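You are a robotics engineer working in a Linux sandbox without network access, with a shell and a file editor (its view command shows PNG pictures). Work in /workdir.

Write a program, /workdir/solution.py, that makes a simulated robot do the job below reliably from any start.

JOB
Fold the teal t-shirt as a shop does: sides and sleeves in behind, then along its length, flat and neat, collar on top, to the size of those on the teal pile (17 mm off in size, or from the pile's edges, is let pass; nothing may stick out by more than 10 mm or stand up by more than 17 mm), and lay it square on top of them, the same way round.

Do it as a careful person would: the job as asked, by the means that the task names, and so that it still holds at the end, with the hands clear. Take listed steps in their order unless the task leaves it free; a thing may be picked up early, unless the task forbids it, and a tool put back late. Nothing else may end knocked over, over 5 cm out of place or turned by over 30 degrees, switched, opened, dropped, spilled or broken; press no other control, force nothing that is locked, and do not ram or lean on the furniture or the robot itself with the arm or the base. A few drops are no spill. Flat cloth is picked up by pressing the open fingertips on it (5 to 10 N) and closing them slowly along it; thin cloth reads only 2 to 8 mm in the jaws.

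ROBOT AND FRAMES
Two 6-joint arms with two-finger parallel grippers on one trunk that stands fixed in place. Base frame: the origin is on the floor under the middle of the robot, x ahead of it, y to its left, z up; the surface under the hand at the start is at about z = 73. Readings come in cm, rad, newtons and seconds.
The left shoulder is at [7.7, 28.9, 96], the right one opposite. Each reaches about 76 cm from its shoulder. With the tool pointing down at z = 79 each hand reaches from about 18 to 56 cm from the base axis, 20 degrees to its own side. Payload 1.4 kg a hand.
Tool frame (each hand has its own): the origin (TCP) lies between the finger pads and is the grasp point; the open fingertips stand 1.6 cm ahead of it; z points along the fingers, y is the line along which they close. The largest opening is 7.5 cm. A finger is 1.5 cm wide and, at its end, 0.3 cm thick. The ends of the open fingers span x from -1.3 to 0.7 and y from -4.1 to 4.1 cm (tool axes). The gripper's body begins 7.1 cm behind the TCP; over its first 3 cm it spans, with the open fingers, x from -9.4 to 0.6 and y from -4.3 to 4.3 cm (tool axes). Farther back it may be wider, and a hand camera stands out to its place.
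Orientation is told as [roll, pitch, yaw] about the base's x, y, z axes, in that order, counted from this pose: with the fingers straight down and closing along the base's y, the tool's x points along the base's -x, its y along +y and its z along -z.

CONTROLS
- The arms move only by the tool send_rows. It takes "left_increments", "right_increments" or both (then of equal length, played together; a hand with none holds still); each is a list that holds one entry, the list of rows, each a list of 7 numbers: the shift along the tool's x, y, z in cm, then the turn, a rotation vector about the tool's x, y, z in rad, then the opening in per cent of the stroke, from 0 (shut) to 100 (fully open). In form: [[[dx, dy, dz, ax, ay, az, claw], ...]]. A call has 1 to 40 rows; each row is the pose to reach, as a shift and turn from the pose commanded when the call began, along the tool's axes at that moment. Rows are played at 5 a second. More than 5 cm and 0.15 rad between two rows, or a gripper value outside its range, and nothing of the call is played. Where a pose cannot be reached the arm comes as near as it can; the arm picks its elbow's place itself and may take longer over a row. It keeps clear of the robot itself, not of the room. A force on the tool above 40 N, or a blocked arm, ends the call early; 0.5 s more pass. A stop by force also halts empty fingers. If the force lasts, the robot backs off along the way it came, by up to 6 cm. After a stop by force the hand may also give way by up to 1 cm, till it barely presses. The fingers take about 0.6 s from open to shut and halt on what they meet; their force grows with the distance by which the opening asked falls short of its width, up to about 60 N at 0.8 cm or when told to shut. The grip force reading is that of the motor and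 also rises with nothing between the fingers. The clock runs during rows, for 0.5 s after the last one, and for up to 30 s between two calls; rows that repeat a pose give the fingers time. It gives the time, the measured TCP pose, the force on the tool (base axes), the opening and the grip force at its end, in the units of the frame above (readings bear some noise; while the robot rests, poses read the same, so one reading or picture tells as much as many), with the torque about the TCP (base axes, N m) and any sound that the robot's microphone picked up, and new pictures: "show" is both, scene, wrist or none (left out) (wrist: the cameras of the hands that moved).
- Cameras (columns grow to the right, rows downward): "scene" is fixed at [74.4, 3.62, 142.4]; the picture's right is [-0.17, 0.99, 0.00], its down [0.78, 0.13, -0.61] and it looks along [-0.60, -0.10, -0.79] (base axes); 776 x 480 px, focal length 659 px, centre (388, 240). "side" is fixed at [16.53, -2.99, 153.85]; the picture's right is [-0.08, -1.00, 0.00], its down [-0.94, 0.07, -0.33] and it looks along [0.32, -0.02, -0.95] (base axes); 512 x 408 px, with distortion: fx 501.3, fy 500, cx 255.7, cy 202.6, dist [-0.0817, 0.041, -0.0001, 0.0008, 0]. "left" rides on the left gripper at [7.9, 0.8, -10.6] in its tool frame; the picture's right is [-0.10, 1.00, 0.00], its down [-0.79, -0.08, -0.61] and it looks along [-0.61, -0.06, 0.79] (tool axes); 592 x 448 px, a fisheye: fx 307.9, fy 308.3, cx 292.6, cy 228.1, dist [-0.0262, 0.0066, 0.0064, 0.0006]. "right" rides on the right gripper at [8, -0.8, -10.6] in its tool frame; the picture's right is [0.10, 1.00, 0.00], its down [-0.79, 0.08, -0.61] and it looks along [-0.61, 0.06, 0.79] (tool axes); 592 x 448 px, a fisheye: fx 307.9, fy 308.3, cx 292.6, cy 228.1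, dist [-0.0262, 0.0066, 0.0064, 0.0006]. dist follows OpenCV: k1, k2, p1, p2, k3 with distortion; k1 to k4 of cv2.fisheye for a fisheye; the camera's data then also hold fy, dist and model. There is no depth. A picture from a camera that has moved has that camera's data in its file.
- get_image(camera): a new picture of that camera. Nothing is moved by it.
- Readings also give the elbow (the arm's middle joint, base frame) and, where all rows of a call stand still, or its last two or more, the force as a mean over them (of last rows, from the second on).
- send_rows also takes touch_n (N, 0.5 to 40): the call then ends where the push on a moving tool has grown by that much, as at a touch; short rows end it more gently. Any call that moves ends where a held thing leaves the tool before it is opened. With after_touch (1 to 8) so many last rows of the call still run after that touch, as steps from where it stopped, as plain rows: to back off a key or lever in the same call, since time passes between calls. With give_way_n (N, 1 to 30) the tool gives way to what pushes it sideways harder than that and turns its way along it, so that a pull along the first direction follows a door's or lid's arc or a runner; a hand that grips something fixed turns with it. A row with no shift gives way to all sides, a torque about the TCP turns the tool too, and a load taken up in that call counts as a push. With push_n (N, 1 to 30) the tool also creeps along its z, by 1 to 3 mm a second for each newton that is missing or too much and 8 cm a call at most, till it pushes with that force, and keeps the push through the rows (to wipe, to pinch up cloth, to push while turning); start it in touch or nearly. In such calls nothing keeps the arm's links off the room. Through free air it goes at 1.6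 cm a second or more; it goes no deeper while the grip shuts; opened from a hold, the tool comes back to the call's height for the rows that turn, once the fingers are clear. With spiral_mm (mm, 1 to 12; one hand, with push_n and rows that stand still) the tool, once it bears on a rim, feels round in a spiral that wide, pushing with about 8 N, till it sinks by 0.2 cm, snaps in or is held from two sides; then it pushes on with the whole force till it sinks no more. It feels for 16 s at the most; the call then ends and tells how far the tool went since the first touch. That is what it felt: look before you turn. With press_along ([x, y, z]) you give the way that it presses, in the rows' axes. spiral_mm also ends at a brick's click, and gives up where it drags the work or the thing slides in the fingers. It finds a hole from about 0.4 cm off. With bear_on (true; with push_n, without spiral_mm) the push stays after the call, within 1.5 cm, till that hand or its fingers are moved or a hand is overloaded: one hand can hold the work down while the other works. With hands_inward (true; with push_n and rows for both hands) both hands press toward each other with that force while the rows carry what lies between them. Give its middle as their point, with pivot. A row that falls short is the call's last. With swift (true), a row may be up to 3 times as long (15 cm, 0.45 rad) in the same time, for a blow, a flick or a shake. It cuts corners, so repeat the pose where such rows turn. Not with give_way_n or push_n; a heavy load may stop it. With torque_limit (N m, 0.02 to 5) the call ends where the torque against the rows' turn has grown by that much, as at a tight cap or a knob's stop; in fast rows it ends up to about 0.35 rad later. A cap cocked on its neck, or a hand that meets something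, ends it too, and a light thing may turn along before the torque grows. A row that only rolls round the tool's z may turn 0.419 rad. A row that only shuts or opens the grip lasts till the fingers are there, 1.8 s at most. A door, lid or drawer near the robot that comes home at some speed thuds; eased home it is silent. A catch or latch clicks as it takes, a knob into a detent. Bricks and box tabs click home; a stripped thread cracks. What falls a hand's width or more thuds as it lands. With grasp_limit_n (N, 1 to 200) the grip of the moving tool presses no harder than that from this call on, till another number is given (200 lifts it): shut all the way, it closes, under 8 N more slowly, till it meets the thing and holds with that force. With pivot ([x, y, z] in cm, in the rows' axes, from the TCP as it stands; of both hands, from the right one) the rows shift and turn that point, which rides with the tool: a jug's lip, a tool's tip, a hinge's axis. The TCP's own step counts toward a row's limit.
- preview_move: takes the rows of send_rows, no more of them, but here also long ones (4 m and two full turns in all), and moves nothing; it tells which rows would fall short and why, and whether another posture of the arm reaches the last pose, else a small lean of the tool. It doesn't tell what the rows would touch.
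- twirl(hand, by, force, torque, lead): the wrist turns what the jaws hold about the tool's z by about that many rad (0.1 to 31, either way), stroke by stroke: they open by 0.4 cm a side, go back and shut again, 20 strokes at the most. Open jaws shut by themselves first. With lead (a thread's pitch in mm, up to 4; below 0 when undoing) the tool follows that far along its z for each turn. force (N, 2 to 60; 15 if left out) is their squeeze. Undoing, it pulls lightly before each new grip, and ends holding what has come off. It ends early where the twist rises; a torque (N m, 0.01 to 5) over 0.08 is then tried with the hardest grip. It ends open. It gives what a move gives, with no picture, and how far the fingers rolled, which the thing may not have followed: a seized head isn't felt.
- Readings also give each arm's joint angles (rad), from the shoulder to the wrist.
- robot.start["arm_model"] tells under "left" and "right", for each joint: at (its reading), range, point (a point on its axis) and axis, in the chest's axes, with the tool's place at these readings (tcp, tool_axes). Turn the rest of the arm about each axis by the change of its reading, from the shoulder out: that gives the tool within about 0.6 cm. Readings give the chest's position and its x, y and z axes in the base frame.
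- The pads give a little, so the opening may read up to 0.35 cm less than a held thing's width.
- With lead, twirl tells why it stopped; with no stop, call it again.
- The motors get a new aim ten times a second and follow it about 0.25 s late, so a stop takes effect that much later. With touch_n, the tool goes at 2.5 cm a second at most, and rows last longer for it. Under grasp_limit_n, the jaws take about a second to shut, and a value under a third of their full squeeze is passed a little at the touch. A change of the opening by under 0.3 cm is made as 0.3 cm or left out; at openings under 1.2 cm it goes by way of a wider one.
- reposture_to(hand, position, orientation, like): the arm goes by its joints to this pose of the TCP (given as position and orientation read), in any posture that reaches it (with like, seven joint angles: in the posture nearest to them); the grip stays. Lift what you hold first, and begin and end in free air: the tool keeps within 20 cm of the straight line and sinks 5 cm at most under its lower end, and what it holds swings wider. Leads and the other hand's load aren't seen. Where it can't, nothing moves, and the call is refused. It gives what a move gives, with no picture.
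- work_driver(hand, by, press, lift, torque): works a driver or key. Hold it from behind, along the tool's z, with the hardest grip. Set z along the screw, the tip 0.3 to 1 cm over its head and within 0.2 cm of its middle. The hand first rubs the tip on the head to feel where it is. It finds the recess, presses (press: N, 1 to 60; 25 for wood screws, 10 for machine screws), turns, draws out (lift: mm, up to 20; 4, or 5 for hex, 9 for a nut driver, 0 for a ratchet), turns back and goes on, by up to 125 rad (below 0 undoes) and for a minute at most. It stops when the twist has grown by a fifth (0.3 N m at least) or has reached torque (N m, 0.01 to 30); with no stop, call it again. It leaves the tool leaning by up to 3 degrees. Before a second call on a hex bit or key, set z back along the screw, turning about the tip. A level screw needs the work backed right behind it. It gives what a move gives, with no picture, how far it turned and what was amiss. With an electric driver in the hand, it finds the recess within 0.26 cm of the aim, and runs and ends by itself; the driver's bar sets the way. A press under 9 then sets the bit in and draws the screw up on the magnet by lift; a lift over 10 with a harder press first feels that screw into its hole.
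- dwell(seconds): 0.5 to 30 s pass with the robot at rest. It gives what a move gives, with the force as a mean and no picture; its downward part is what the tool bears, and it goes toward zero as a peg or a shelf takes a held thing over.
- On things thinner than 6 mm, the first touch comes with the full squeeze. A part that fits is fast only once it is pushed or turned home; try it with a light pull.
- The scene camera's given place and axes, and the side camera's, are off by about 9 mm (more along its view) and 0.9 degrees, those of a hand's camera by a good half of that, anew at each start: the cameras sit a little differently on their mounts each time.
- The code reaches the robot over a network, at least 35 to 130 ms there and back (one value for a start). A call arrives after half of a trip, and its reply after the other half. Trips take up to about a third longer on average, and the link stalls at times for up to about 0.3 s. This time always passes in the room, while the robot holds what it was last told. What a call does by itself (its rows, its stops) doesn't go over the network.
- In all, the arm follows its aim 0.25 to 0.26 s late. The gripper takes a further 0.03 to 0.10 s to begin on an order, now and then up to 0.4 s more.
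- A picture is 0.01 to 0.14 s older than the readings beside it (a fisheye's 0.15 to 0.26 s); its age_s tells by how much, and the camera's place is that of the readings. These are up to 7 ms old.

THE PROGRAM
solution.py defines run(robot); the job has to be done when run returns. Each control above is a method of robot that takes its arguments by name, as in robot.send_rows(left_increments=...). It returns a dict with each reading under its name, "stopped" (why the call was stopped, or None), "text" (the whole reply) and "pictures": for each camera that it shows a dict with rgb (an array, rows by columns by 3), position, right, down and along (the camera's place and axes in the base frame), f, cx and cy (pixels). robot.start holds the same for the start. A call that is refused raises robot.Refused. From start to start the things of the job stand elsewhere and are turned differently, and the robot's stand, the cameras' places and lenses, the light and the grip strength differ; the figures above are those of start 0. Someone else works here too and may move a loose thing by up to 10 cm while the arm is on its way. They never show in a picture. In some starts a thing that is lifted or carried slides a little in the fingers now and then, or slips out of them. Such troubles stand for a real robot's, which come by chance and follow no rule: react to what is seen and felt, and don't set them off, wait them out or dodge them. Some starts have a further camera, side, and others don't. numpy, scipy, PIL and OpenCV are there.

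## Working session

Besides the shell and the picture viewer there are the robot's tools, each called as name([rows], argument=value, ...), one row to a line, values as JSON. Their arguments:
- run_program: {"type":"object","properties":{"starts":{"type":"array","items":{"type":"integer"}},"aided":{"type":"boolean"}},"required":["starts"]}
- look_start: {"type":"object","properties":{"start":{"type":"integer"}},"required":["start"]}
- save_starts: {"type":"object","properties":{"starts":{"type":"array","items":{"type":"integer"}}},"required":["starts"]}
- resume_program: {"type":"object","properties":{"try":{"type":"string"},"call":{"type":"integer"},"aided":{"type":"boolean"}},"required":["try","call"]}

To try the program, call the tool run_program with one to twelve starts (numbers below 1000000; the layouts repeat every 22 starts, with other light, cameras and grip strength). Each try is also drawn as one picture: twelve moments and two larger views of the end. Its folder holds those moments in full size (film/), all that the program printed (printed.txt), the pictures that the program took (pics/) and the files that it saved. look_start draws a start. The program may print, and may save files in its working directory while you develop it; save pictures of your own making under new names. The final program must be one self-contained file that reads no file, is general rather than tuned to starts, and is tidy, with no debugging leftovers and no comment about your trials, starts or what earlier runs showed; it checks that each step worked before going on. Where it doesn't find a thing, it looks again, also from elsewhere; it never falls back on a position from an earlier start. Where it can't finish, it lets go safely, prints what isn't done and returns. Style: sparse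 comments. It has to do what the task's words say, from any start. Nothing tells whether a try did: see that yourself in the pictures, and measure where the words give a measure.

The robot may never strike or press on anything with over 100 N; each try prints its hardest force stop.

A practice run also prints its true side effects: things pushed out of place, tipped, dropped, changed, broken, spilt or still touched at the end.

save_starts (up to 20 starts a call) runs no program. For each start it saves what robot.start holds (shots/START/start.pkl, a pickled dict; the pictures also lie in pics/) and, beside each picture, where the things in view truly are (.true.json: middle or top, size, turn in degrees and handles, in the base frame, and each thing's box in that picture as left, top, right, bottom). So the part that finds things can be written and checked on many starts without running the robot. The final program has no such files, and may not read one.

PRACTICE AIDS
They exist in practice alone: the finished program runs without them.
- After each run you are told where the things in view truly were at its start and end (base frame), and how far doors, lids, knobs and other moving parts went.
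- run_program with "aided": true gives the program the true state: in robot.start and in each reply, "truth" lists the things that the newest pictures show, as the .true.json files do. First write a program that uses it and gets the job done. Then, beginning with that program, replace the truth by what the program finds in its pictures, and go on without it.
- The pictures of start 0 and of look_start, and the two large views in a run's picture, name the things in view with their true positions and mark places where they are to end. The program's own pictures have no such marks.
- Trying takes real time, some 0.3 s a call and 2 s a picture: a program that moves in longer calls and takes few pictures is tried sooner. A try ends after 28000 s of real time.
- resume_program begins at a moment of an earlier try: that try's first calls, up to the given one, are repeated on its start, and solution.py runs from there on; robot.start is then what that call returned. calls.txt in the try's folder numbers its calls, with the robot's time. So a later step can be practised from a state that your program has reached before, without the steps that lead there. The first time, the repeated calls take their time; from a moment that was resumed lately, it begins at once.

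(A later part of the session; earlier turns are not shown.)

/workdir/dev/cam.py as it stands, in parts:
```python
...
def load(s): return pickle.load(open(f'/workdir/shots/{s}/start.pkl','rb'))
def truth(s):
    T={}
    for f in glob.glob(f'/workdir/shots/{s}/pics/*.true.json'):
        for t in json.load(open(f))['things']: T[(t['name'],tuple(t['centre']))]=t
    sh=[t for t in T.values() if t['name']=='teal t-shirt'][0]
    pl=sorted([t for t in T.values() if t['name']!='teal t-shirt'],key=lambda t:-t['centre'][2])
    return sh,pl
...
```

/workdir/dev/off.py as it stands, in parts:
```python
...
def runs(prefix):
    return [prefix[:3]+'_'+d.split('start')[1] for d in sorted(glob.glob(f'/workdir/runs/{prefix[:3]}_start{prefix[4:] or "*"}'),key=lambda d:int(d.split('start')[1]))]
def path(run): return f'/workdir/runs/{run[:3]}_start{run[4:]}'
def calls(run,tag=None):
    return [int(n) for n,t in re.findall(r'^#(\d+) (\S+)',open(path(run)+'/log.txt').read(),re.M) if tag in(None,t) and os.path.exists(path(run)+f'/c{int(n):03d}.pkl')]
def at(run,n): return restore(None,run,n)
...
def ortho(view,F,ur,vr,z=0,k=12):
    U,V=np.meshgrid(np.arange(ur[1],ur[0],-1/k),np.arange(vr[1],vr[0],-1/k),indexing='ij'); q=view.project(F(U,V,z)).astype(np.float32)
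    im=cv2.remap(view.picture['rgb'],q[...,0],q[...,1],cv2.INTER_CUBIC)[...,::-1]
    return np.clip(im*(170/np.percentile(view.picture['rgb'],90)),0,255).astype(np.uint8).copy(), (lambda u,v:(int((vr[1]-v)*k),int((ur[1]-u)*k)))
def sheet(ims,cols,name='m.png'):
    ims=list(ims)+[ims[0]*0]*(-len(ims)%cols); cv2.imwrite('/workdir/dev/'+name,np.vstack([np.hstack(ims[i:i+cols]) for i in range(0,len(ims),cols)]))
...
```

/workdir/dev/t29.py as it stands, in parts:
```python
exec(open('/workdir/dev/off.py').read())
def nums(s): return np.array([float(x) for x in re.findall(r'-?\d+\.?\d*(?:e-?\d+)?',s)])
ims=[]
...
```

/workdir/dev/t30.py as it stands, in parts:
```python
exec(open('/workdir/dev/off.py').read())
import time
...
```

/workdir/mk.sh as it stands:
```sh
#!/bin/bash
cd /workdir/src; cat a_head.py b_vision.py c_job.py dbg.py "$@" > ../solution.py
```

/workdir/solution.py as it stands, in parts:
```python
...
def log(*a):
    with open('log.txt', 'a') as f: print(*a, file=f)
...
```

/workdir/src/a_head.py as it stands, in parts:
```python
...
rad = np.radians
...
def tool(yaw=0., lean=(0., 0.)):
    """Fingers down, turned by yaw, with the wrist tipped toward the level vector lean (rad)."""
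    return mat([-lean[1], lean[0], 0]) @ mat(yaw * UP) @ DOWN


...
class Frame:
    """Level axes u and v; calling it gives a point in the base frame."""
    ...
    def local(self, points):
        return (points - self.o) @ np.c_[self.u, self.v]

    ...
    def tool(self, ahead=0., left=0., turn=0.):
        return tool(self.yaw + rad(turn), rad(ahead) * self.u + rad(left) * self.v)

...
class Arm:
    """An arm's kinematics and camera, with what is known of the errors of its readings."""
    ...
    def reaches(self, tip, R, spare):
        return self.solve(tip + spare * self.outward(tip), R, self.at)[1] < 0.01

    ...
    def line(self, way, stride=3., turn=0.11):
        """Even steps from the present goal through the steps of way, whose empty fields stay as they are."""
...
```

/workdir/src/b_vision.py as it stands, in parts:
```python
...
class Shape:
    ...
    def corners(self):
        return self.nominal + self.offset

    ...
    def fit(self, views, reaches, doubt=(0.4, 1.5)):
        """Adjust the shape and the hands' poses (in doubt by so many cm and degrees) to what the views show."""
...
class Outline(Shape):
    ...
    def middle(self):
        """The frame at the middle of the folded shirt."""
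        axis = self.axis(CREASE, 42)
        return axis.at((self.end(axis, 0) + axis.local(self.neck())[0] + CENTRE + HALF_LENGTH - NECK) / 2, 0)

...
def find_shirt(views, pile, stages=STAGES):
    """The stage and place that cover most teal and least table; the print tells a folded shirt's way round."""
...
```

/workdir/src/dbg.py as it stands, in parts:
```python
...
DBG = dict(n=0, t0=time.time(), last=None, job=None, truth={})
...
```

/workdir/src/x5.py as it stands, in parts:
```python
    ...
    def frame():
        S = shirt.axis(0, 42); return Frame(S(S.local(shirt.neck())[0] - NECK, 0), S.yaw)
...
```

View /workdir/dev/m.png

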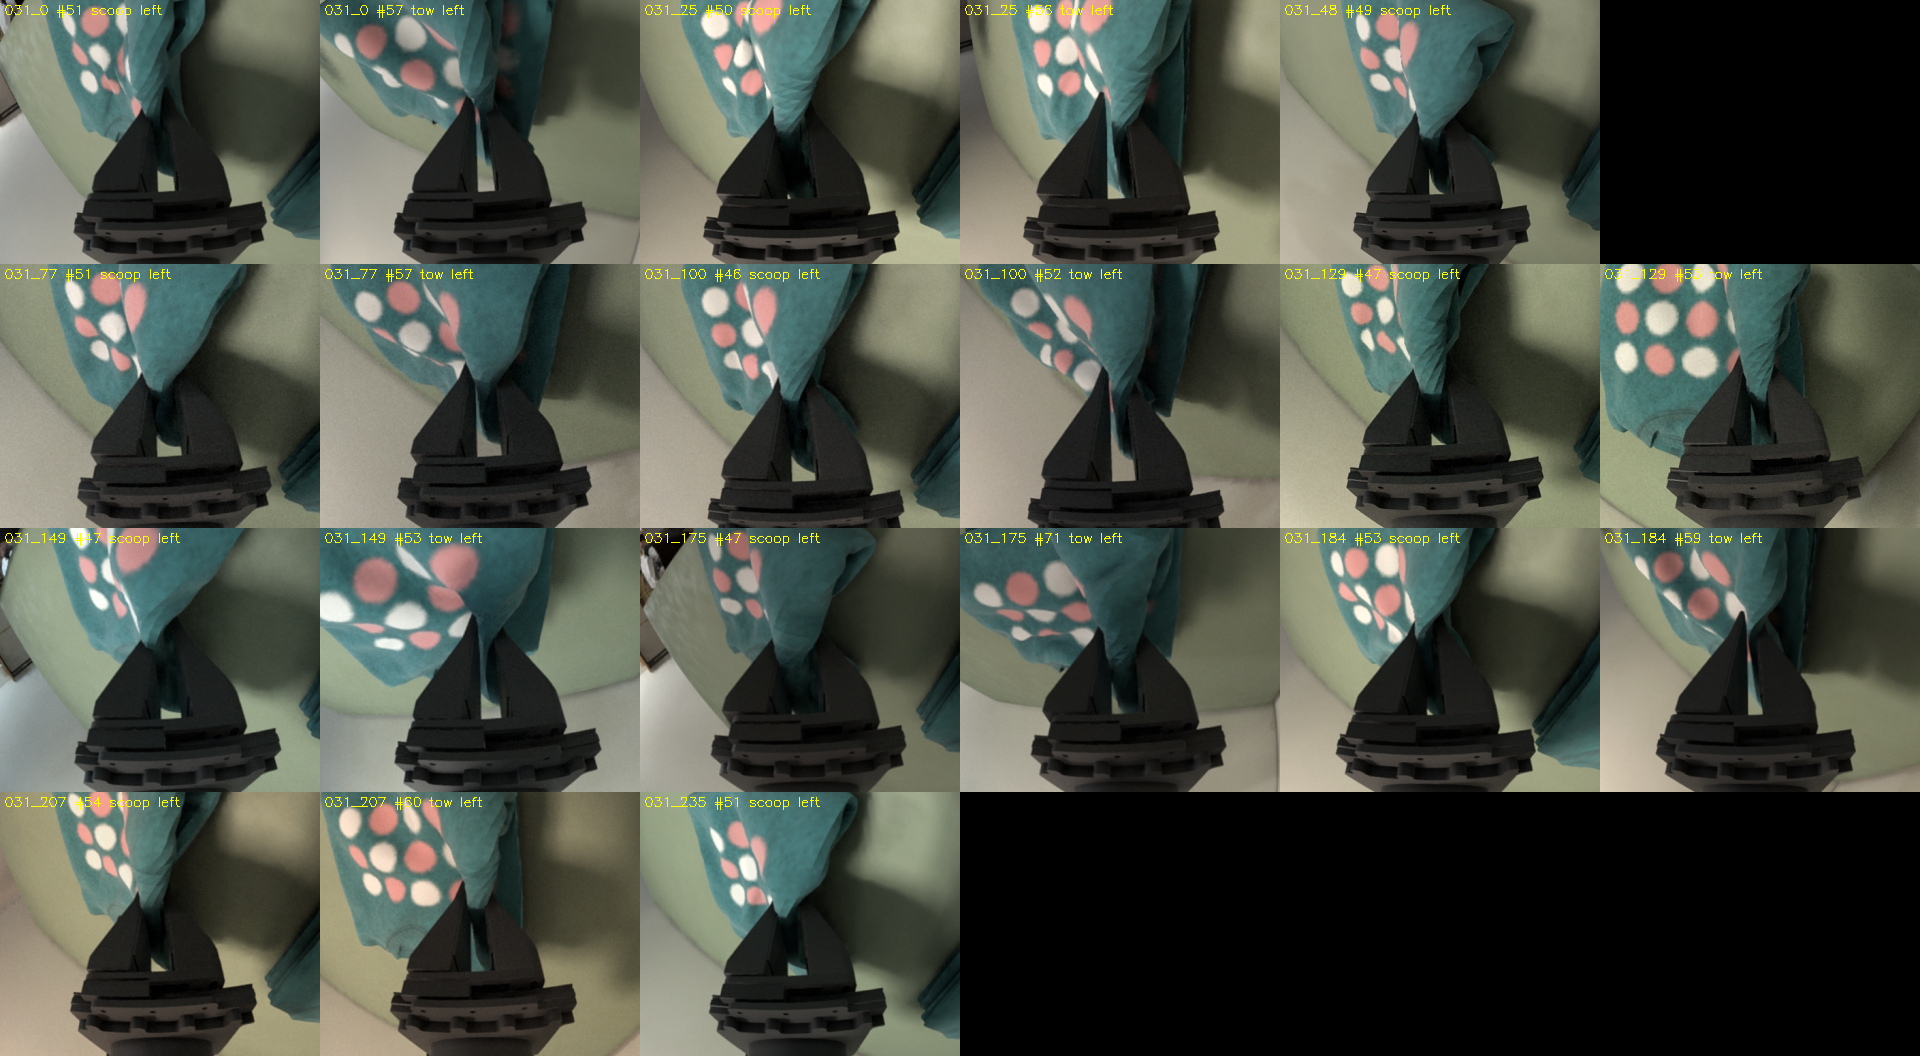

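```bash
cd /workdir; cat dev/mock2.py; ls shots | head -30; python3 - <<'E'
import cv2,numpy as np,glob
ims=[]
for s in (3,9,11,12,5,17):
    f=sorted(glob.glob(f'shots/{s}/pics/*scene.png'))[0]; i=cv2.imread(f); cv2.putText(i,str(s),(10,30),0,1,(0,255,255),2); ims.append(cv2.resize(i,None,fx=.75,fy=.75,interpolation=cv2.INTER_AREA))
cv2.imwrite('dev/m.png',np.vstack([np.hstack(ims[:3]),np.hstack(ims[3:])]))
E
```

```text
import sys,os,pickle,importlib,numpy as np
sys.path[:0]=['/workdir','/workdir/dev']
from cam import load,truth
import solution as S
import col
from g1 import C,BOX
class Mock:
    class Refused(Exception): pass
    def __init__(s,n):
        s.start=load(n%22); t,p=truth(n%22); s.start['truth']=[t]+p; s.A={h:S.Arm(h,s.start) for h in S.HANDS}; s.r=dict(s.start); s.r.pop('truth'); s.r['text']=''
        oc=np.array(t['own_corners']); d=np.array(t['neck'])-oc[:2].mean(0); s.F=S.Frame((*oc[:2].mean(0)[:2],73),np.arctan2(d[1],d[0])); s.stage='flat'; s.P=S.Frame((*p[0]['centre'][:2],77.2),S.rad(p[0]['yaw']+90))
    def send_rows(s,swift=False,show=None,**k):
        L={h:[] for h in S.HANDS}; r=dict(s.r); r['stopped']=None; worst=0; el=9
        for h,A in s.A.items():
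            if h+'_increments' not in k: continue
            rows=np.array(k[h+'_increments'][0]); assert len(rows)<=40 and rows[:,6].min()>=0 and rows[:,6].max()<=100
            full=np.vstack([np.zeros(7),rows]); m=3 if swift else 1
            assert np.linalg.norm(np.diff(full[:,:3],axis=0),axis=1).max()<=5*m
            assert max(np.linalg.norm(S.vec(S.mat(x[3:6]).T@S.mat(y[3:6]))) for x,y in zip(full,full[1:]))<=0.15*m
            p0,R0=A.chain(A.aim)[:2]; p0=p0-R0@S.TIP
            for x in rows:
                R=R0@S.mat(x[3:6]); A.aim=A.solve(p0+R0@x[:3]+R@S.TIP,R,A.aim)[0]; L[h].append(col.links(h,A.aim)); el=min(el,A.aim[2])
                d=A.aim-S.SAG-A.q; A.q=A.q+np.sign(d)*np.maximum(abs(d)-S.FRICTION,0)
            p,R=A.chain(A.q)[:2]
            if p[2]<73.1: A.q=A.solve(np.r_[p[:2],73.1],R,A.q)[0]
            q=np.zeros(7); q[S.JOINTS]=A.q; r[h+'_joint angles']=list(q); r[h+'_width']=max(0.3,rows[-1,6]*0.075); n=len(rows)
        L={h:np.array(L[h] or [col.links(h,A.aim)]) for h,A in s.A.items()}; G=col.gap(L['left'],L['right'],C); S.log(f"gap {G.min():.1f} at {G.argmin()}/{len(G)} stand {min(col.stand(l,C,BOX).min() for l in L.values()):.1f}"+(' swift' if swift else '')+f' elbow {np.degrees(el):.0f}')
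        r['t']=r['t']+n*0.2+0.6; s.r=r; return r
if __name__=='__main__':
  for n in map(int,sys.argv[2:]):
    d=f'/tmp/mock/x_start{n}'; os.makedirs(d,exist_ok=True); os.chdir(d); importlib.reload(S)
    if os.path.exists('log.txt'): os.remove('log.txt')
    M=Mock(n)
    class V:
        def __init__(s,p,arm): s.arm=arm; s.agreement=1; s.moved=np.zeros(6)
    S.View=V; S.Shape.fit=lambda s,*a:s; S.misfit=lambda *a:0; S.Arm.adopt=lambda *a:None; S.pickle=type('p',(),dict(dump=lambda *a:None))
    S.find_shirt=lambda *a:S.Outline(M.stage,M.F); S.find_print=lambda v,near,r,t:M.P if t>40 else near; S.lifted_whole=lambda *a:True
    slid=S.Frame.slid
    def wrap(name,after):
        f=getattr(S.Job,name)
        def g(s,*a,**k): r=f(s,*a,**k); after(); return r
        g.__code__=g.__code__.replace(co_name='go'); setattr(S.Job,name,g)
    def sl(s,t): M.T=slid(s,t); return M.T
    S.Frame.slid=sl
    wrap('drag',lambda:setattr(M,'F',M.T)); wrap('fold_side',lambda:setattr(M,'stage',{'flat':'half','half':'strip'}[M.stage]))
    wrap('fold_length',lambda:(setattr(M,'stage','packet'),setattr(M,'F',S.Frame((73.6,M.F.o[1],73),M.F.yaw+np.pi))))
    wrap('draw_near',lambda:setattr(M,'F',S.Frame((19.3,M.F.o[1],73),M.F.yaw)))
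    wrap('slide',lambda:M.stage=='packet' and setattr(M,'F',M.P.at(-S.CENTRE,-26.5,-4.2)))
    rows0=S.Arm.rows
    def rows(s,path):
        q=s.q; w=0
        for st in path: q,e=s.solve(st.tip,st.R,q); w=max(w,e)
        if w>0.3: S.log(f'lean {np.degrees(w/3):.0f}')
        return rows0(s,path)
    S.Arm.rows=rows
    if hasattr(S,'mock_patch'): S.mock_patch(M)
    S.run(M); T=open('log.txt').read().split('\n'); g=''; out=[]; le=''
    for l in T:
        if l.startswith('gap'): g=l
        elif l.startswith('lean'): le+=' '+l
        elif l.startswith('#'):
            w=g.split()
            if sys.argv[1]=='v' or le or float(w[1])<1.5 or float(w[5])<1 or float(w[-1])<33: out.append(l.split(' real')[0]+' '+g+le)
            le=''; last=l
        elif l and not l.startswith('    ') and not l.startswith('{') and not l.startswith('REL'): out.append(l)
    print('==',n,last.split(' real')[0]); print('\n'.join(out))
0
1
10
11
12
13
14
15
16
17
18
19
2
20
21
3
4
5
6
7
8
9
```

View /workdir/dev/m.png

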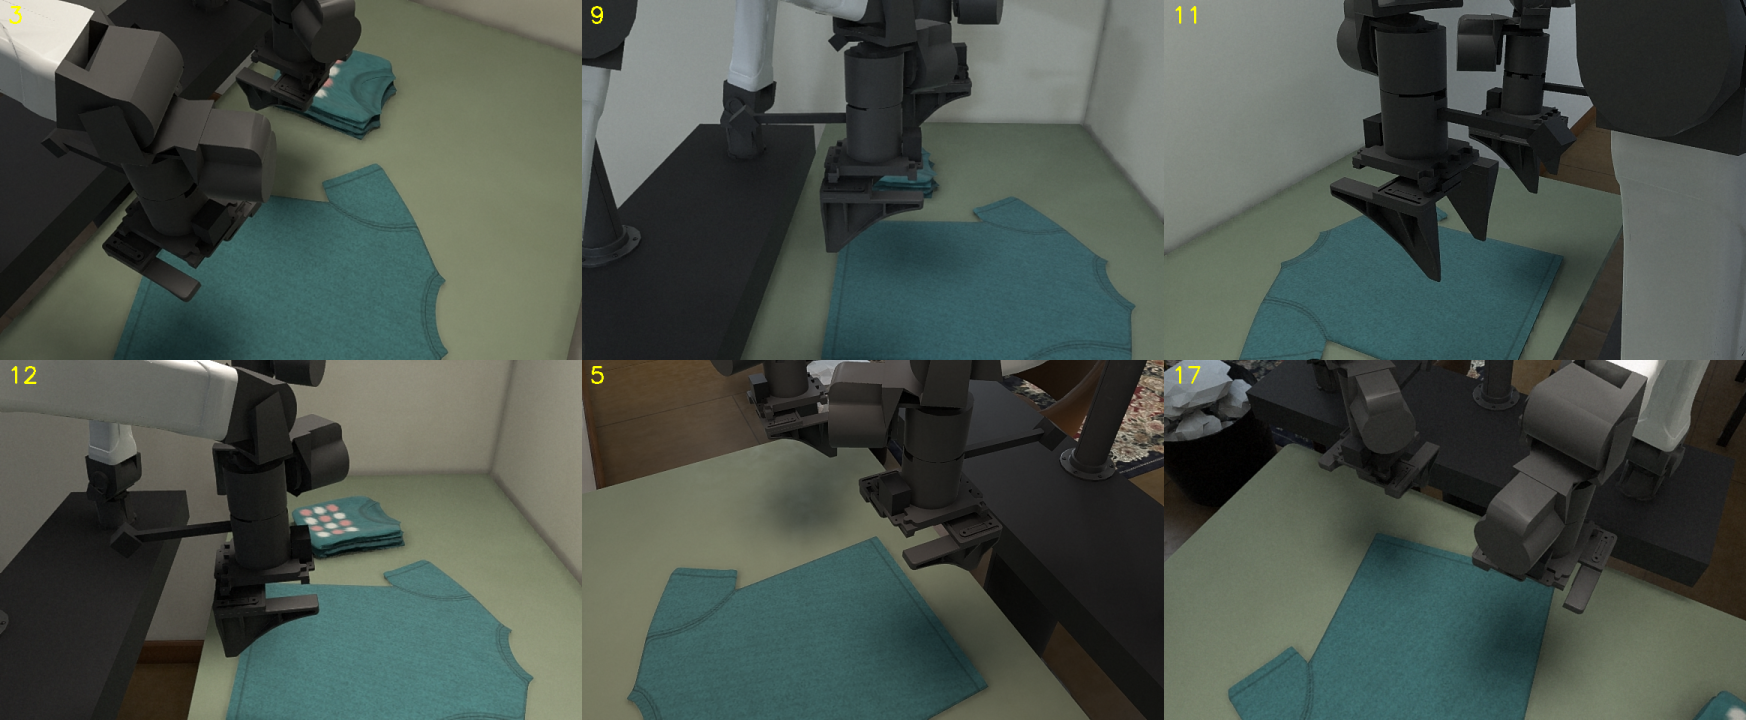

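```bash
cd /workdir; cat dev/g1.py | head -30; cat dev/col.py; cat > dev/t31.py <<'E'
exec(open('/workdir/dev/off.py').read())
ims=[]; seen=set()
for run in runs('031')+runs('030')+runs('029')+runs('026'):
    s=int(run[4:])%22
    if s in seen: continue
    hs=calls(run,'hover')
    if len(hs)<4: continue
    seen.add(s); J=at(run,hs[3]); F=Frame((0,0,73),0.); im,f=ortho(J.views[0],F,(10,110),(-30,80),0,3.2)
    for x in range(20,110,10): cv2.line(im,f(x,80),f(x,-30),(0,255,255) if x==80 else (200,200,200),1)
    cv2.putText(im,run+f' L{s}',(4,14),0,0.5,(0,255,255),1); ims.append(im)
sheet(ims,5)
E
python3 dev/t31.py
```

```text
import sys; sys.path.insert(0,'/workdir/dev')
from col import *
exec(open('/workdir/dev/e5.py').read().split('def frame')[0])
x=np.load('/workdir/dev/caps.npy'); C=x[:-2].reshape(-1,7); BOX=x[-2:]
C[6]=[51,-5,82,51,5,82,3]; C[8]=[45,0,74,48,0,80,1.5]; C[9]=[38,0,86,46,0,85,1.2]; C[7,6]=1.2
def post(h,p,R,m=2.0):
    A=ARM[h]; q,e=A.ik(p,R,A.at); e2=A.ik(p+m*unit((p-A.base)*[1,1,0]),R,q)[1]
    return (links(h,q) if e<0.01 and e2<0.01 else None)
def sleeve(S,us,v,z):
    p=S(us,v,z)
    for t in range(0,41,4):
        L=post('left',p,S.tool(-t,0))
        if L is not None: return L,t,0
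    for t in range(4,31,4):
        L=post('left',p,S.tool(-36,t))
        if L is not None: return L,36,t
    return None,99,99
if __name__=='__main__':
  for us,vs in((33,23.3),(29,21)):
    for psi in (0,12,24):
      for hx in (25,28):
        for hy in (4,10,16):
            S=Frame(0,0,rad(psi)); S.o+=np.array([hx,hy,73])-S(2.5,14.5); out=f'us {us} psi {psi} hem {hx},{hy} tipy {S(34,26)[1]:.0f}:'
            Ls=[sleeve(S,us,9.7+(vs-9.7)*np.cos(t),1.5+9*np.sin(t)) for t in np.linspace(0,np.pi,5)]
            if any(l[0] is None for l in Ls): print(out,'far'); continue
            out+=f' pitch {Ls[0][1]} {Ls[-1][1:]}'
            L=post('right',S(2.5,14.5,0),S.tool(8,0)); out+=' pinch '+('far' if L is None else f'{gap(Ls[0][0],L,C):.1f}/{stand(L,C,BOX):.1f}')
            for l,t in zip(Ls,np.linspace(0,np.pi,5)):
                best=(-99,0,0)
                for f in(-10,0,10):
import sys,re; sys.path.insert(0,'/workdir/dev')
from lib2 import *
from cam import load
ARM={h:Arm(h,load(9)) for h in HANDS}
def frames(A,q):
    R=np.eye(3); t=np.zeros(3); out=[]
    for i in range(6):
        Q=mat(A.ax[i]*(q[i]-A.at[i])); t=t+R@(A.pt[i]-Q@A.pt[i]); R=R@Q; T=np.eye(4); T[:3,:3]=R; T[:3,3]=t; out.append(T)
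    return np.array(out)
CAN={}
for h,A in ARM.items():
    q,_=A.ik(np.array([45,A.base[1],73.]),tool(0)); M=np.eye(4); M[1,3]=A.base[1]; M[1,1]=1 if h=='left' else -1
    CAN[h]=np.linalg.inv(frames(A,q))@M
def links(h,q): return frames(ARM[h],q)@CAN[h]
LINK=np.array([1,2,2,3,3,4,5,5,5,5])
C0=np.array([[8,0,96,28.7,0,112.4,5],[28.7,0,112.4,33,0,116,4.5],[33,0,116,49.75,0,98.6,4.5],[55,0,91.2,58,0,91.2,4],[50,0,98.6,56,0,97,4],[49.75,0,92,49.75,0,87,4],[50,-4,82.5,50,4,82.5,4.5],[37,0.8,85.2,36,0.8,86,3.5],[45,0,74.5,48,0,80,2],[38,0,86,46,0,85,2.5]],float)
def segs(L,C):
    T=L[...,LINK,:3,:]; return (T@np.c_[C[:,:3],np.ones(len(C))][...,None])[...,0],(T@np.c_[C[:,3:6],np.ones(len(C))][...,None])[...,0]
def gap(La,Lb,C,full=False):
    a,b=segs(La,C); c,d=segs(Lb,C); a,b=a[...,:,None,:],b[...,:,None,:]; c,d=c[...,None,:,:],d[...,None,:,:]
    u,v,w=b-a,d-c,a-c; dot=lambda x,y:(x*y).sum(-1); A,B,E,Cc,F=dot(u,u),dot(u,v),dot(v,v),dot(u,w),dot(v,w)
    s=np.clip((B*F-Cc*E)/(A*E-B*B+1e-6),0,1); t=np.clip((B*s+F)/(E+1e-9),0,1); s=np.clip((B*t-Cc)/(A+1e-9),0,1)
    D=np.linalg.norm(w+s[...,None]*u-t[...,None]*v,axis=-1)-C[:,6][:,None]-C[:,6][None]
    return D if full else D.min((-1,-2))
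def stand(L,C,box):
    a,b=segs(L,C); P=a[...,None,:]+(b-a)[...,None,:]*np.linspace(0,1,4)[:,None]; dx,dz=P[...,0]-box[0],P[...,2]-box[1]
    D=np.hypot(np.maximum(dx,0),np.maximum(dz,0))+np.minimum(np.maximum(dx,dz),0)-C[:,6][:,None]
    return D[...,3:,:].min((-1,-2))
if __name__=='__main__':
    import collections
    B={'arm':[],'body':[]}; FREE=[]; cnt=collections.Counter()
    for s in (9,31,53,8):
        for d in pickle.load(open(f'runs/008_start{s}/D.pkl','rb')):
            m=sorted((int(a),w) for a,w in re.findall(r'\(row (\d+): ([^;]*);',d['text']))
            L=lambda i:[links(h,ARM[h].ik(*d['P'][h][i],ARM[h].at)[0]) for h in HANDS]
            cnt[d['k'],m[0][1] if m else 'free',bool(m and m[0][0]>4)]+=1
            if not m: FREE.append(L(-1)); continue
            i,w=m[0]
            if i>4 and 'other arm' in w: B['arm'].append((L(i-2),L(i-1)))
            if i>3 and 'body' in w: B['body'].append((L(i-2),L(i-1),s))
    print(cnt); X=np.array(B['arm']); FREE=np.array(FREE); Y=np.array([x[:2] for x in B['body']])
    def res(x):
        C=x[:-2].reshape(-1,7); g=gap(X[:,:,0],X[:,:,1],C); k=np.minimum(stand(Y[:,:,0],C,x[-2:]),stand(Y[:,:,1],C,x[-2:]))
        return np.r_[g.mean(1),k.mean(1),np.minimum(0,gap(FREE[:,0],FREE[:,1],C)),0.25*(C-C0).ravel(),0.3*(x[-2:]-[15,85])]
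    x=np.r_[C0.ravel(),15,85]; print(res(x)[:len(X)].mean(),res(x)[:len(X)].std())
    x=least_squares(res,x,loss='soft_l1',f_scale=0.5,max_nfev=40).x; r=res(x)
    print(x[:-2].reshape(-1,7),x[-2:]); print(len(X),np.percentile(r[:len(X)],[1,10,50,90,99]),len(Y),np.percentile(r[len(X):len(X)+len(Y)],[1,10,50,90,99]))
    np.save('dev/caps.npy',x)
    D=gap(X[:,1,0],X[:,1,1],x[:-2].reshape(-1,7),True).reshape(len(X),-1).argmin(1); print(collections.Counter(tuple(sorted(divmod(int(k),10))) for k in D))
```

View /workdir/dev/m.png

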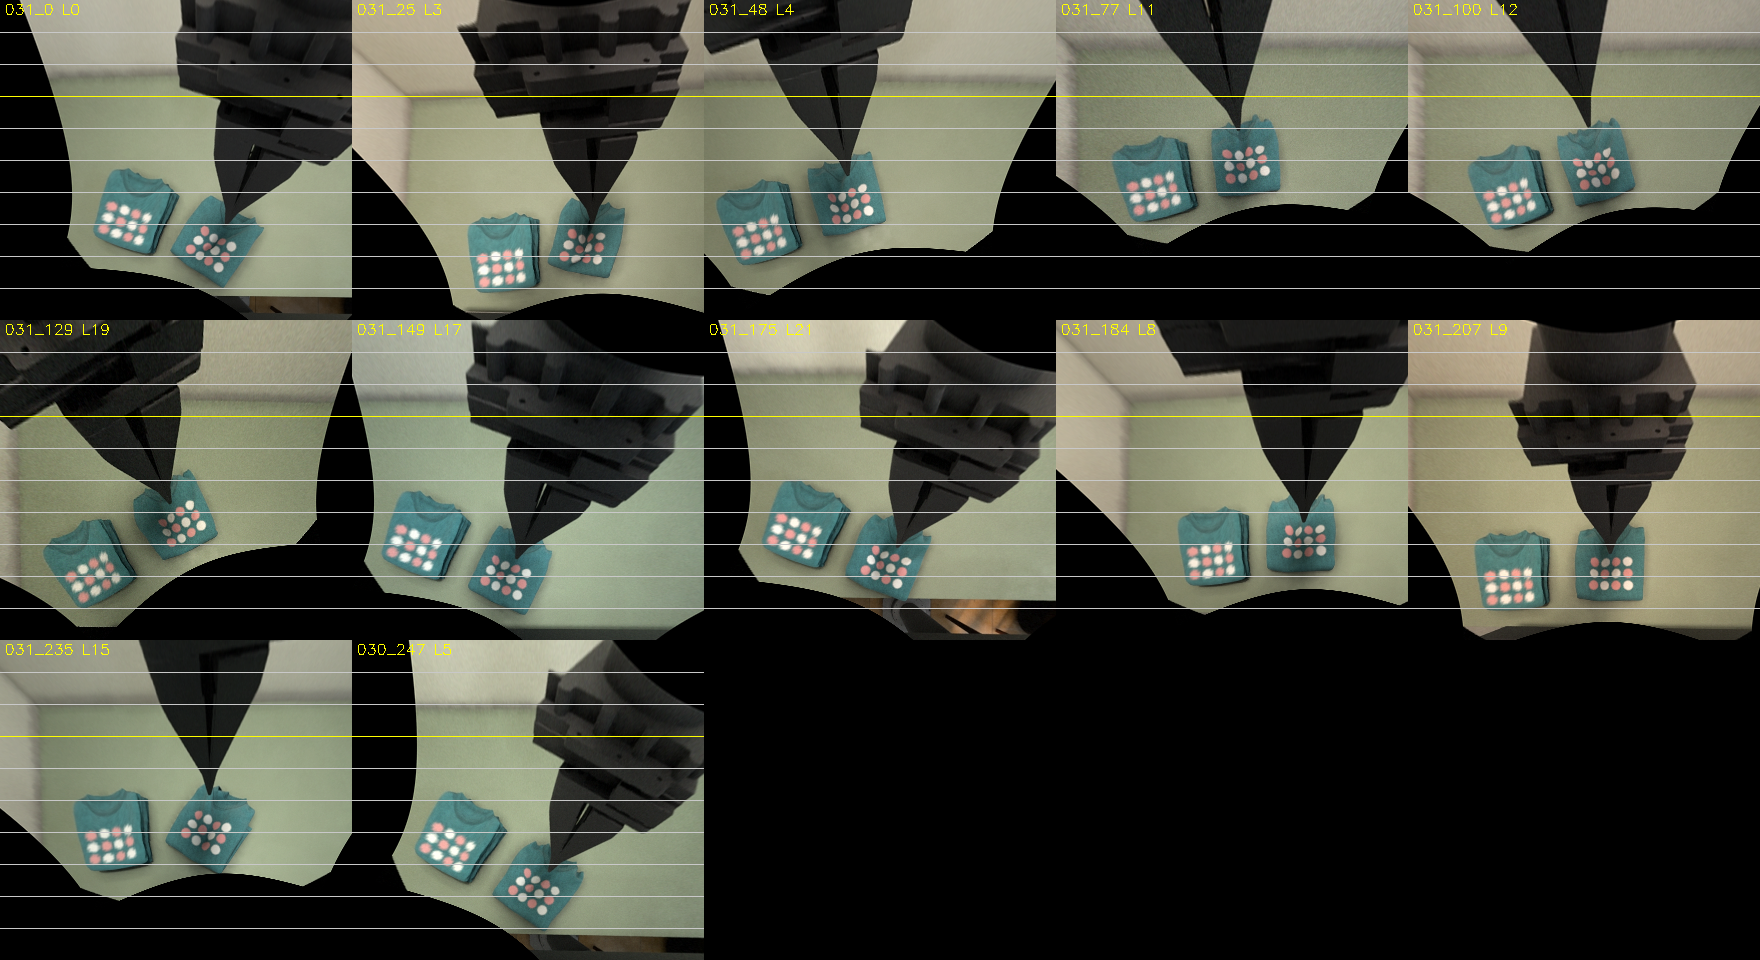

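```bash
cd /workdir; cat > dev/tr.py <<'E'
import numpy as np,sys
from scipy.optimize import minimize
from scipy.interpolate import PchipInterpolator
U,V=np.meshgrid(np.linspace(-11,8,11),np.linspace(-8.7,8.7,11)); X=np.c_[U.ravel(),V.ravel()]
def rot(a): return np.array([[np.cos(a),-np.sin(a)],[np.sin(a),np.cos(a)]])
def sim(way,yaw,g,free=0):
    way=np.array(way,float); s=np.r_[0,np.cumsum(np.linalg.norm(np.diff(way,axis=0),axis=1))]; p=PchipInterpolator(s,way)(np.linspace(0,s[-1],60)); r0=X-g; r0=r0[np.linalg.norm(r0,axis=1)>free]; out=[yaw]
    for a,b in zip(p,p[1:]):
        r=r0@rot(yaw).T; t=np.c_[-r[:,1],r[:,0]]; w=0
        for _ in range(25):
            n=np.linalg.norm(b-a+w*t,axis=1)+1e-3; w=-((t@(b-a))/n).sum()/((t*t).sum(1)/n).sum()
        yaw+=w; out.append(yaw)
    return np.degrees(out),p
if __name__=='__main__':
  for g in ((-8.6,6.6),):
    g=np.array(g)
    for B,psi,mid in (((12,-25),-25,[(7.5,-5),(2.5,3),(-4,6)]),((12,-25),-25,[(7,-6),(2,1),(-4,4.8)]),((12,-25),-15,[(5,-7),(1,1),(-4,5)]),((15,-24),-10,[(5,-7),(1,0),(-4,4.5)]),((8,-26),-20,[(5,-7),(2.5,1),(-3,5.6)]),((8,-26),0,[(4,-8),(2.5,1),(-3,5.6)])):
        s=np.array(B)+rot(np.radians(psi))@g
        for free in (0,11):
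            y,p=sim([s,*mid,g],np.radians(psi),g,free); print(B,psi,s.round(1),mid,free,y[::10].round(0),y[-1].round(1))
E
python3 dev/tr.py
```

```text
(12, -25) -25 [  7.  -15.4] [(7.5, -5), (2.5, 3), (-4, 6)] 0 [-25. -34. -38. -32. -22.  -8.] 5.1
(12, -25) -25 [  7.  -15.4] [(7.5, -5), (2.5, 3), (-4, 6)] 11 [-25. -34. -38. -33. -23. -10.] 1.5
(12, -25) -25 [  7.  -15.4] [(7, -6), (2, 1), (-4, 4.8)] 0 [-25. -32. -37. -29. -19.  -8.] 0.5
(12, -25) -25 [  7.  -15.4] [(7, -6), (2, 1), (-4, 4.8)] 11 [-25. -32. -36. -30. -21. -11.] -2.5
(12, -25) -15 [  5.4 -16.4] [(5, -7), (1, 1), (-4, 5)] 0 [-15. -25. -30. -28. -22. -12.] -1.8
(12, -25) -15 [  5.4 -16.4] [(5, -7), (1, 1), (-4, 5)] 11 [-15. -24. -30. -28. -23. -14.] -4.5
(15, -24) -10 [  7.7 -16. ] [(5, -7), (1, 0), (-4, 4.5)] 0 [-10. -17. -20. -20. -16.  -9.] -1.1
(15, -24) -10 [  7.7 -16. ] [(5, -7), (1, 0), (-4, 4.5)] 11 [-10. -17. -20. -20. -17. -11.] -3.3
(8, -26) -20 [  2.2 -16.9] [(5, -7), (2.5, 1), (-3, 5.6)] 0 [-20. -36. -41. -38. -30. -16.] -1.9
(8, -26) -20 [  2.2 -16.9] [(5, -7), (2.5, 1), (-3, 5.6)] 11 [-20. -35. -41. -38. -31. -19.] -5.3
(8, -26) 0 [ -0.6 -19.4] [(4, -8), (2.5, 1), (-3, 5.6)] 0 [  0. -21. -34. -37. -33. -18.] -2.1
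(8, -26) 0 [ -0.6 -19.4] [(4, -8), (2.5, 1), (-3, 5.6)] 11 [  0. -20. -32. -36. -33. -19.] -5.1
```

```bash
cd /workdir; cp solution.py dev/solution_031.py; cat > src/x0.py <<'E'
def experiment(robot):
    log('begin', time.strftime('%X'))
    robot.dwell(seconds=3)
    log('end', time.strftime('%X'))
E
./mk.sh x0.py; head -5 runs/031_start0/calls.txt | cut -c1-200; grep -n -e go_home runs/031_start{0,25,48,77,100,129,149,175,184,207,235}/log.txt | awk -F: '{a[$1]=$3} END {for (k in a) print k, a[k]}' | sort
```

```text
1 2.4 s send_rows
2 4.6 s send_rows
3 8.4 s send_rows
4 11.4 s send_rows
5 14.8 s send_rows
runs/031_start0/log.txt #32 go_home t=111.7 real=1650  
runs/031_start100/log.txt #32 go_home t=114.3 real=1820  
runs/031_start129/log.txt #33 go_home t=105.3 real=1587  
runs/031_start149/log.txt #33 go_home t=118.5 real=1772  
runs/031_start175/log.txt #33 go_home t=125.1 real=1987  
runs/031_start184/log.txt #35 go_home t=115.5 real=1635  
runs/031_start207/log.txt #35 go_home t=113.3 real=1608  
runs/031_start235/log.txt #32 go_home t=110.0 real=1722  
runs/031_start25/log.txt #32 go_home t=115.8 real=1750  
runs/031_start48/log.txt #35 go_home t=124.5 real=1821  
runs/031_start77/log.txt #32 go_home t=102.6 real=1462  
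```

resume_program(try="031_start0", call=1, aided=true)

```text
start 0: the program ran to its end; ended at 6 s after 1 calls; force stops 0; side effects: none; picture: runs/032_start0/film.png
truly, at the start (base frame, cm): teal t-shirt middle [48.6, -5.9, 73.2], its own corners (two of the hem, then the upper outer ends) [[23.1, -18.7, 73.2], [28.3, 14.2, 73.2], [63.9, 17.2, 73.3], [56.0, -32.6, 73.3]], the middle of its top edge [68.6, -9.1, 73.2], 100% lying open; folded teal t-shirt middle [43.7, 36.8, 76.1], turned -108.0 degrees; folded teal t-shirt middle [44.3, 35.9, 74.0], turned -111.0 degrees
truly, at the end (base frame, cm): teal t-shirt middle [48.6, -5.9, 73.2], its own corners (two of the hem, then the upper outer ends) [[23.1, -18.7, 73.2], [28.3, 14.2, 73.2], [63.9, 17.2, 73.3], [56.0, -32.6, 73.3]], the middle of its top edge [68.6, -9.1, 73.2], 100% lying open; folded teal t-shirt middle [43.7, 36.8, 76.1], turned -108.0 degrees; folded teal t-shirt middle [44.3, 35.9, 74.0], turned -111.0 degrees
```

resume_program(try="031_start25", call=1, aided=true)

```text
start 25: the program ran to its end; ended at 6 s after 1 calls; force stops 0; side effects: none; picture: runs/033_start25/film.png
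truly, at the start (base frame, cm): teal t-shirt middle [46.7, -8.5, 73.2], its own corners (two of the hem, then the upper outer ends) [[31.1, -32.4, 73.2], [19.0, -1.4, 73.2], [48.2, 19.2, 73.3], [66.5, -27.8, 73.3]], the middle of its top edge [65.6, -1.1, 73.2], 100% lying open; folded teal t-shirt middle [32.0, 32.0, 76.1], turned -82.0 degrees; folded teal t-shirt middle [33.3, 31.8, 74.0], turned -85.0 degrees
truly, at the end (base frame, cm): teal t-shirt middle [46.7, -8.5, 73.2], its own corners (two of the hem, then the upper outer ends) [[31.1, -32.4, 73.2], [19.0, -1.4, 73.2], [48.2, 19.2, 73.3], [66.5, -27.8, 73.3]], the middle of its top edge [65.6, -1.1, 73.2], 100% lying open; folded teal t-shirt middle [32.0, 32.0, 76.1], turned -82.0 degrees; folded teal t-shirt middle [33.3, 31.8, 74.0], turned -85.0 degrees
```

```bash
cd /workdir; ls -d runs/03[2-9]*; tail runs/03[2-9]*/log.txt
```

```text
runs/032_start0
runs/033_start25
==> runs/032_start0/log.txt <==
begin 04:27:13
end 04:27:15

==> runs/033_start25/log.txt <==
begin 04:28:00
end 04:28:02
```

```bash
cd /workdir; cat > dev/t32.py <<'E'
exec(open('/workdir/dev/off.py').read())
from cam import load,truth
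A=Arm('left',load(0))
for lean in (0,15,30,36,45,55):
    print(lean,[max(r for r in np.arange(30,80,0.5) if A.reaches(np.array([7.7+r,28.9,z]),tool(0,(-rad(lean),0)),0)) for z in (73.5,79,84)])
for s in range(22):
    t,p=truth(s); p=sorted(p,key=lambda p:-p['centre'][2]); P=Frame((*p[0]['centre'][:2],77.2),rad(p[0]['yaw']+90)); d=lambda x:round(float(np.linalg.norm(x[:2]-[7.7,28.9])),1)
    print(s,P.o[:2],round(np.degrees(P.yaw)),'lower',P.local(np.array(p[1]['centre'])),round(p[1]['yaw']-p[0]['yaw']),'B14',d(P(14,-27)),'B10',d(P(10,-27)),'B8',d(P(8,-27)),'mid',d(P(5,2)),'end',P(-8.6,6.6)[:2],d(P(-8.6,6.6)))
E
python3 dev/t32.py
```

```text
0 [np.float64(46.5), np.float64(46.0), np.float64(45.0)]
15 [np.float64(53.5), np.float64(53.0), np.float64(51.5)]
30 [np.float64(60.0), np.float64(59.5), np.float64(58.5)]
36 [np.float64(63.0), np.float64(62.5), np.float64(61.5)]
45 [np.float64(66.5), np.float64(66.0), np.float64(65.5)]
55 [np.float64(69.5), np.float64(70.0), np.float64(69.5)]
0 [43.7 36.8] -18 lower [ 0.85 -0.67] -3 B14 46.6 B10 42.6 B8 40.7 mid 42.2 end [37.56 45.73] 34.3Traceback (most recent call last):
  File "/workdir/dev/t32.py", line 8, in <module>
    print(s,P.o[:2],round(np.degrees(P.yaw)),'lower',P.local(np.array(p[1]['centre'])),round(p[1]['yaw']-p[0]['yaw']),'B14',d(P(14,-27)),'B10',d(P(10,-27)),'B8',d(P(8,-27)),'mid',d(P(5,2)),'end',P(-8.6,6.6)[:2],d(P(-8.6,6.6)))
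                                                                      ~^^^
IndexError: list index out of range
```

```bash
cd /workdir; sed -i "s/'lower',P.local(np.array(p\[1\]\['centre'\])),round(p\[1\]\['yaw'\]-p\[0\]\['yaw'\])/'lower',P.local(np.array(p[-1]['centre'])),round(p[-1]['yaw']-p[0]['yaw'])/; s/^for s in range(22):/for s in [s for s in range(22) if truth(s)[1]]:/" dev/t32.py; python3 dev/t32.py | tail -22
```

```text
0 [43.7 36.8] -18 lower [ 0.85 -0.67] -3 B14 46.6 B10 42.6 B8 40.7 mid 42.2 end [37.56 45.73] 34.3
1 [47.7 38.8] 5 lower [0. 0.] 0 B14 58.5 B10 54.7 B8 52.9 mid 46.5 end [38.56 44.63] 34.6
2 [35.9 41.8] 0 lower [ 1.1 -0.9] -2 B14 44.5 B10 40.7 B8 38.8 mid 36.4 end [27.3 48.4] 27.6
3 [32. 32.] 8 lower [ 1.26 -0.38] -3 B14 47.2 B10 44.0 B8 42.4 mid 29.5 end [22.57 37.34] 17.1
4 [40.1 60.3] 18 lower [ 1.24 -0.4 ] -3 B14 55.0 B10 51.0 B8 49.0 mid 50.5 end [29.88 63.92] 41.5
5 [46.9 44.9] -29 lower [ 0.6  -0.47] -3 B14 41.0 B10 37.0 B8 35.0 mid 47.1 end [42.58 54.84] 43.5
6 [46.9 41.3] 12 lower [ 1.39 -0.19] -2 B14 59.6 B10 55.9 B8 54.1 mid 46.3 end [37.12 45.97] 34.0
7 [48.6 40.3] 18 lower [ 1.21 -0.5 ] -3 B14 63.3 B10 59.8 B8 58.1 mid 47.4 end [38.38 43.92] 34.2
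8 [38.9 30.3] 7 lower [ 1.27 -0.36] -2 B14 53.9 B10 50.6 B8 49.0 mid 36.1 end [29.56 35.8 ] 22.9
9 [30.8 44.9] 5 lower [ 1.36 -0.52] -3 B14 40.6 B10 36.8 B8 34.9 mid 33.4 end [21.66 50.73] 25.9
10 [40.6 59.8] 2 lower [ 1.07 -0.74] -3 B14 48.0 B10 44.0 B8 42.0 mid 50.2 end [31.77 66.1 ] 44.3
11 [53.2 46.5] 15 lower [0. 0.] 0 B14 66.2 B10 62.4 B8 60.6 mid 54.0 end [43.18 50.65] 41.6
12 [50.8 46.6] 19 lower [0. 0.] 0 B14 65.2 B10 61.5 B8 59.7 mid 51.7 end [40.52 50.04] 39.0
13 [44. 42.] 27 lower [ 0.8  -1.08] -2 B14 61.2 B10 57.8 B8 56.2 mid 43.4 end [33.34 43.98] 29.7
14 [46.2 39.7] -7 lower [ 1.08 -1.38] -2 B14 52.2 B10 48.3 B8 46.4 mid 45.4 end [38.47 47.3 ] 35.8
15 [49.  42.5] 9 lower [ 1.38 -0.22] -3 B14 60.3 B10 56.6 B8 54.7 mid 48.8 end [39.47 47.67] 36.9
16 [34.5 35.8] 0 lower [ 1.1 -0.9] -3 B14 45.5 B10 41.9 B8 40.2 mid 33.0 end [25.9 42.4] 22.7
17 [41.5 55.5] -21 lower [ 0.81 -0.44] -3 B14 37.4 B10 33.5 B8 31.6 mid 47.4 end [35.84 64.74] 45.6
18 [43.5 47.5] -29 lower [ 0.6  -0.47] -3 B14 36.9 B10 33.0 B8 31.0 mid 44.9 end [39.18 57.44] 42.5
19 [34.  49.2] 31 lower [ 0.77 -1.05] -3 B14 52.4 B10 48.8 B8 47.1 mid 38.4 end [23.23 50.43] 26.5
20 [37.5 42.2] 19 lower [ 1.2  -0.52] -2 B14 52.4 B10 48.9 B8 47.1 mid 37.8 end [27.22 45.64] 25.7
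21 [45.2 46.9] -21 lower [ 0.81 -0.44] -2 B14 42.7 B10 38.7 B8 36.7 mid 46.5 end [39.54 56.14] 41.9
```

```bash
cd /workdir; cat > dev/t33.py <<'E'
exec(open('/workdir/dev/off.py').read())
def nums(s): return np.array([float(x) for x in re.findall(r'-?\d+\.?\d*(?:e-?\d+)?',s)])
ims=[]
for run in sum((runs(r) for r in sys.argv[1].split(',')),[]):
  T=open(path(run)+'/log.txt').read()
  for n in calls(run,'scoop')[:1]:
    hs=[k for k in calls(run,'hover') if k<n][-2:]; views=[at(run,k).views[0] for k in hs]; J=at(run,hs[-1])
    p=find_shirt(views,J.pile,['packet']); p.fit(views,(30,15,8,4,3),(0.3,1.)); S=p.middle()
    im,g=ortho(views[0],S,(-15,14),(-13,13),1.5,11); cv2.putText(im,run+f' #{n}',(4,14),0,0.5,(0,255,255),1)
    C=S.local(p.frame(*p.corners.T)); cv2.polylines(im,[np.array([g(*c) for c in C])],True,(0,255,255),1); ims.append(im)
    t=DBG['truth']['teal t-shirt']; print(run,C[1],C[-1],'com',S.local(np.array(t['centre'])),'top',t['top_z'])
sheet(ims,6)
E
python3 dev/t33.py 031
```

```text
031_0 [-11.28   9.52] [-11.57  -9.73] com [-1.58  0.03] top 76.9
031_25 [-11.25   9.83] [-10.77  -9.18] com [-0.77  1.32] top 77.1
031_48 [-11.21   9.54] [-11.1   -9.49] com [-1.47  0.3 ] top 77.5
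031_77 [-11.35   9.65] [-11.49  -9.09] com [-2.48  0.27] top 76.6
031_100 [-11.23   9.35] [-10.77  -9.21] com [-1.37  0.47] top 76.9
031_129 [-11.03   8.79] [-11.13  -9.14] com [-1.68  0.47] top 77.7
031_149 [-11.26   9.71] [-11.39  -9.51] com [-1.69  0.06] top 77.0
031_175 [-10.78   9.96] [-10.98 -10.02] com [-1.52  0.21] top 77.3
031_184 [-11.78   9.83] [-11.25  -9.8 ] com [-1.52  0.97] top 77.0
031_207 [-11.7    9.45] [-11.39  -9.85] com [-1.96  0.59] top 77.3
031_235 [-11.93   9.54] [-11.49  -9.51] com [-2.13 -0.08] top 76.3
```

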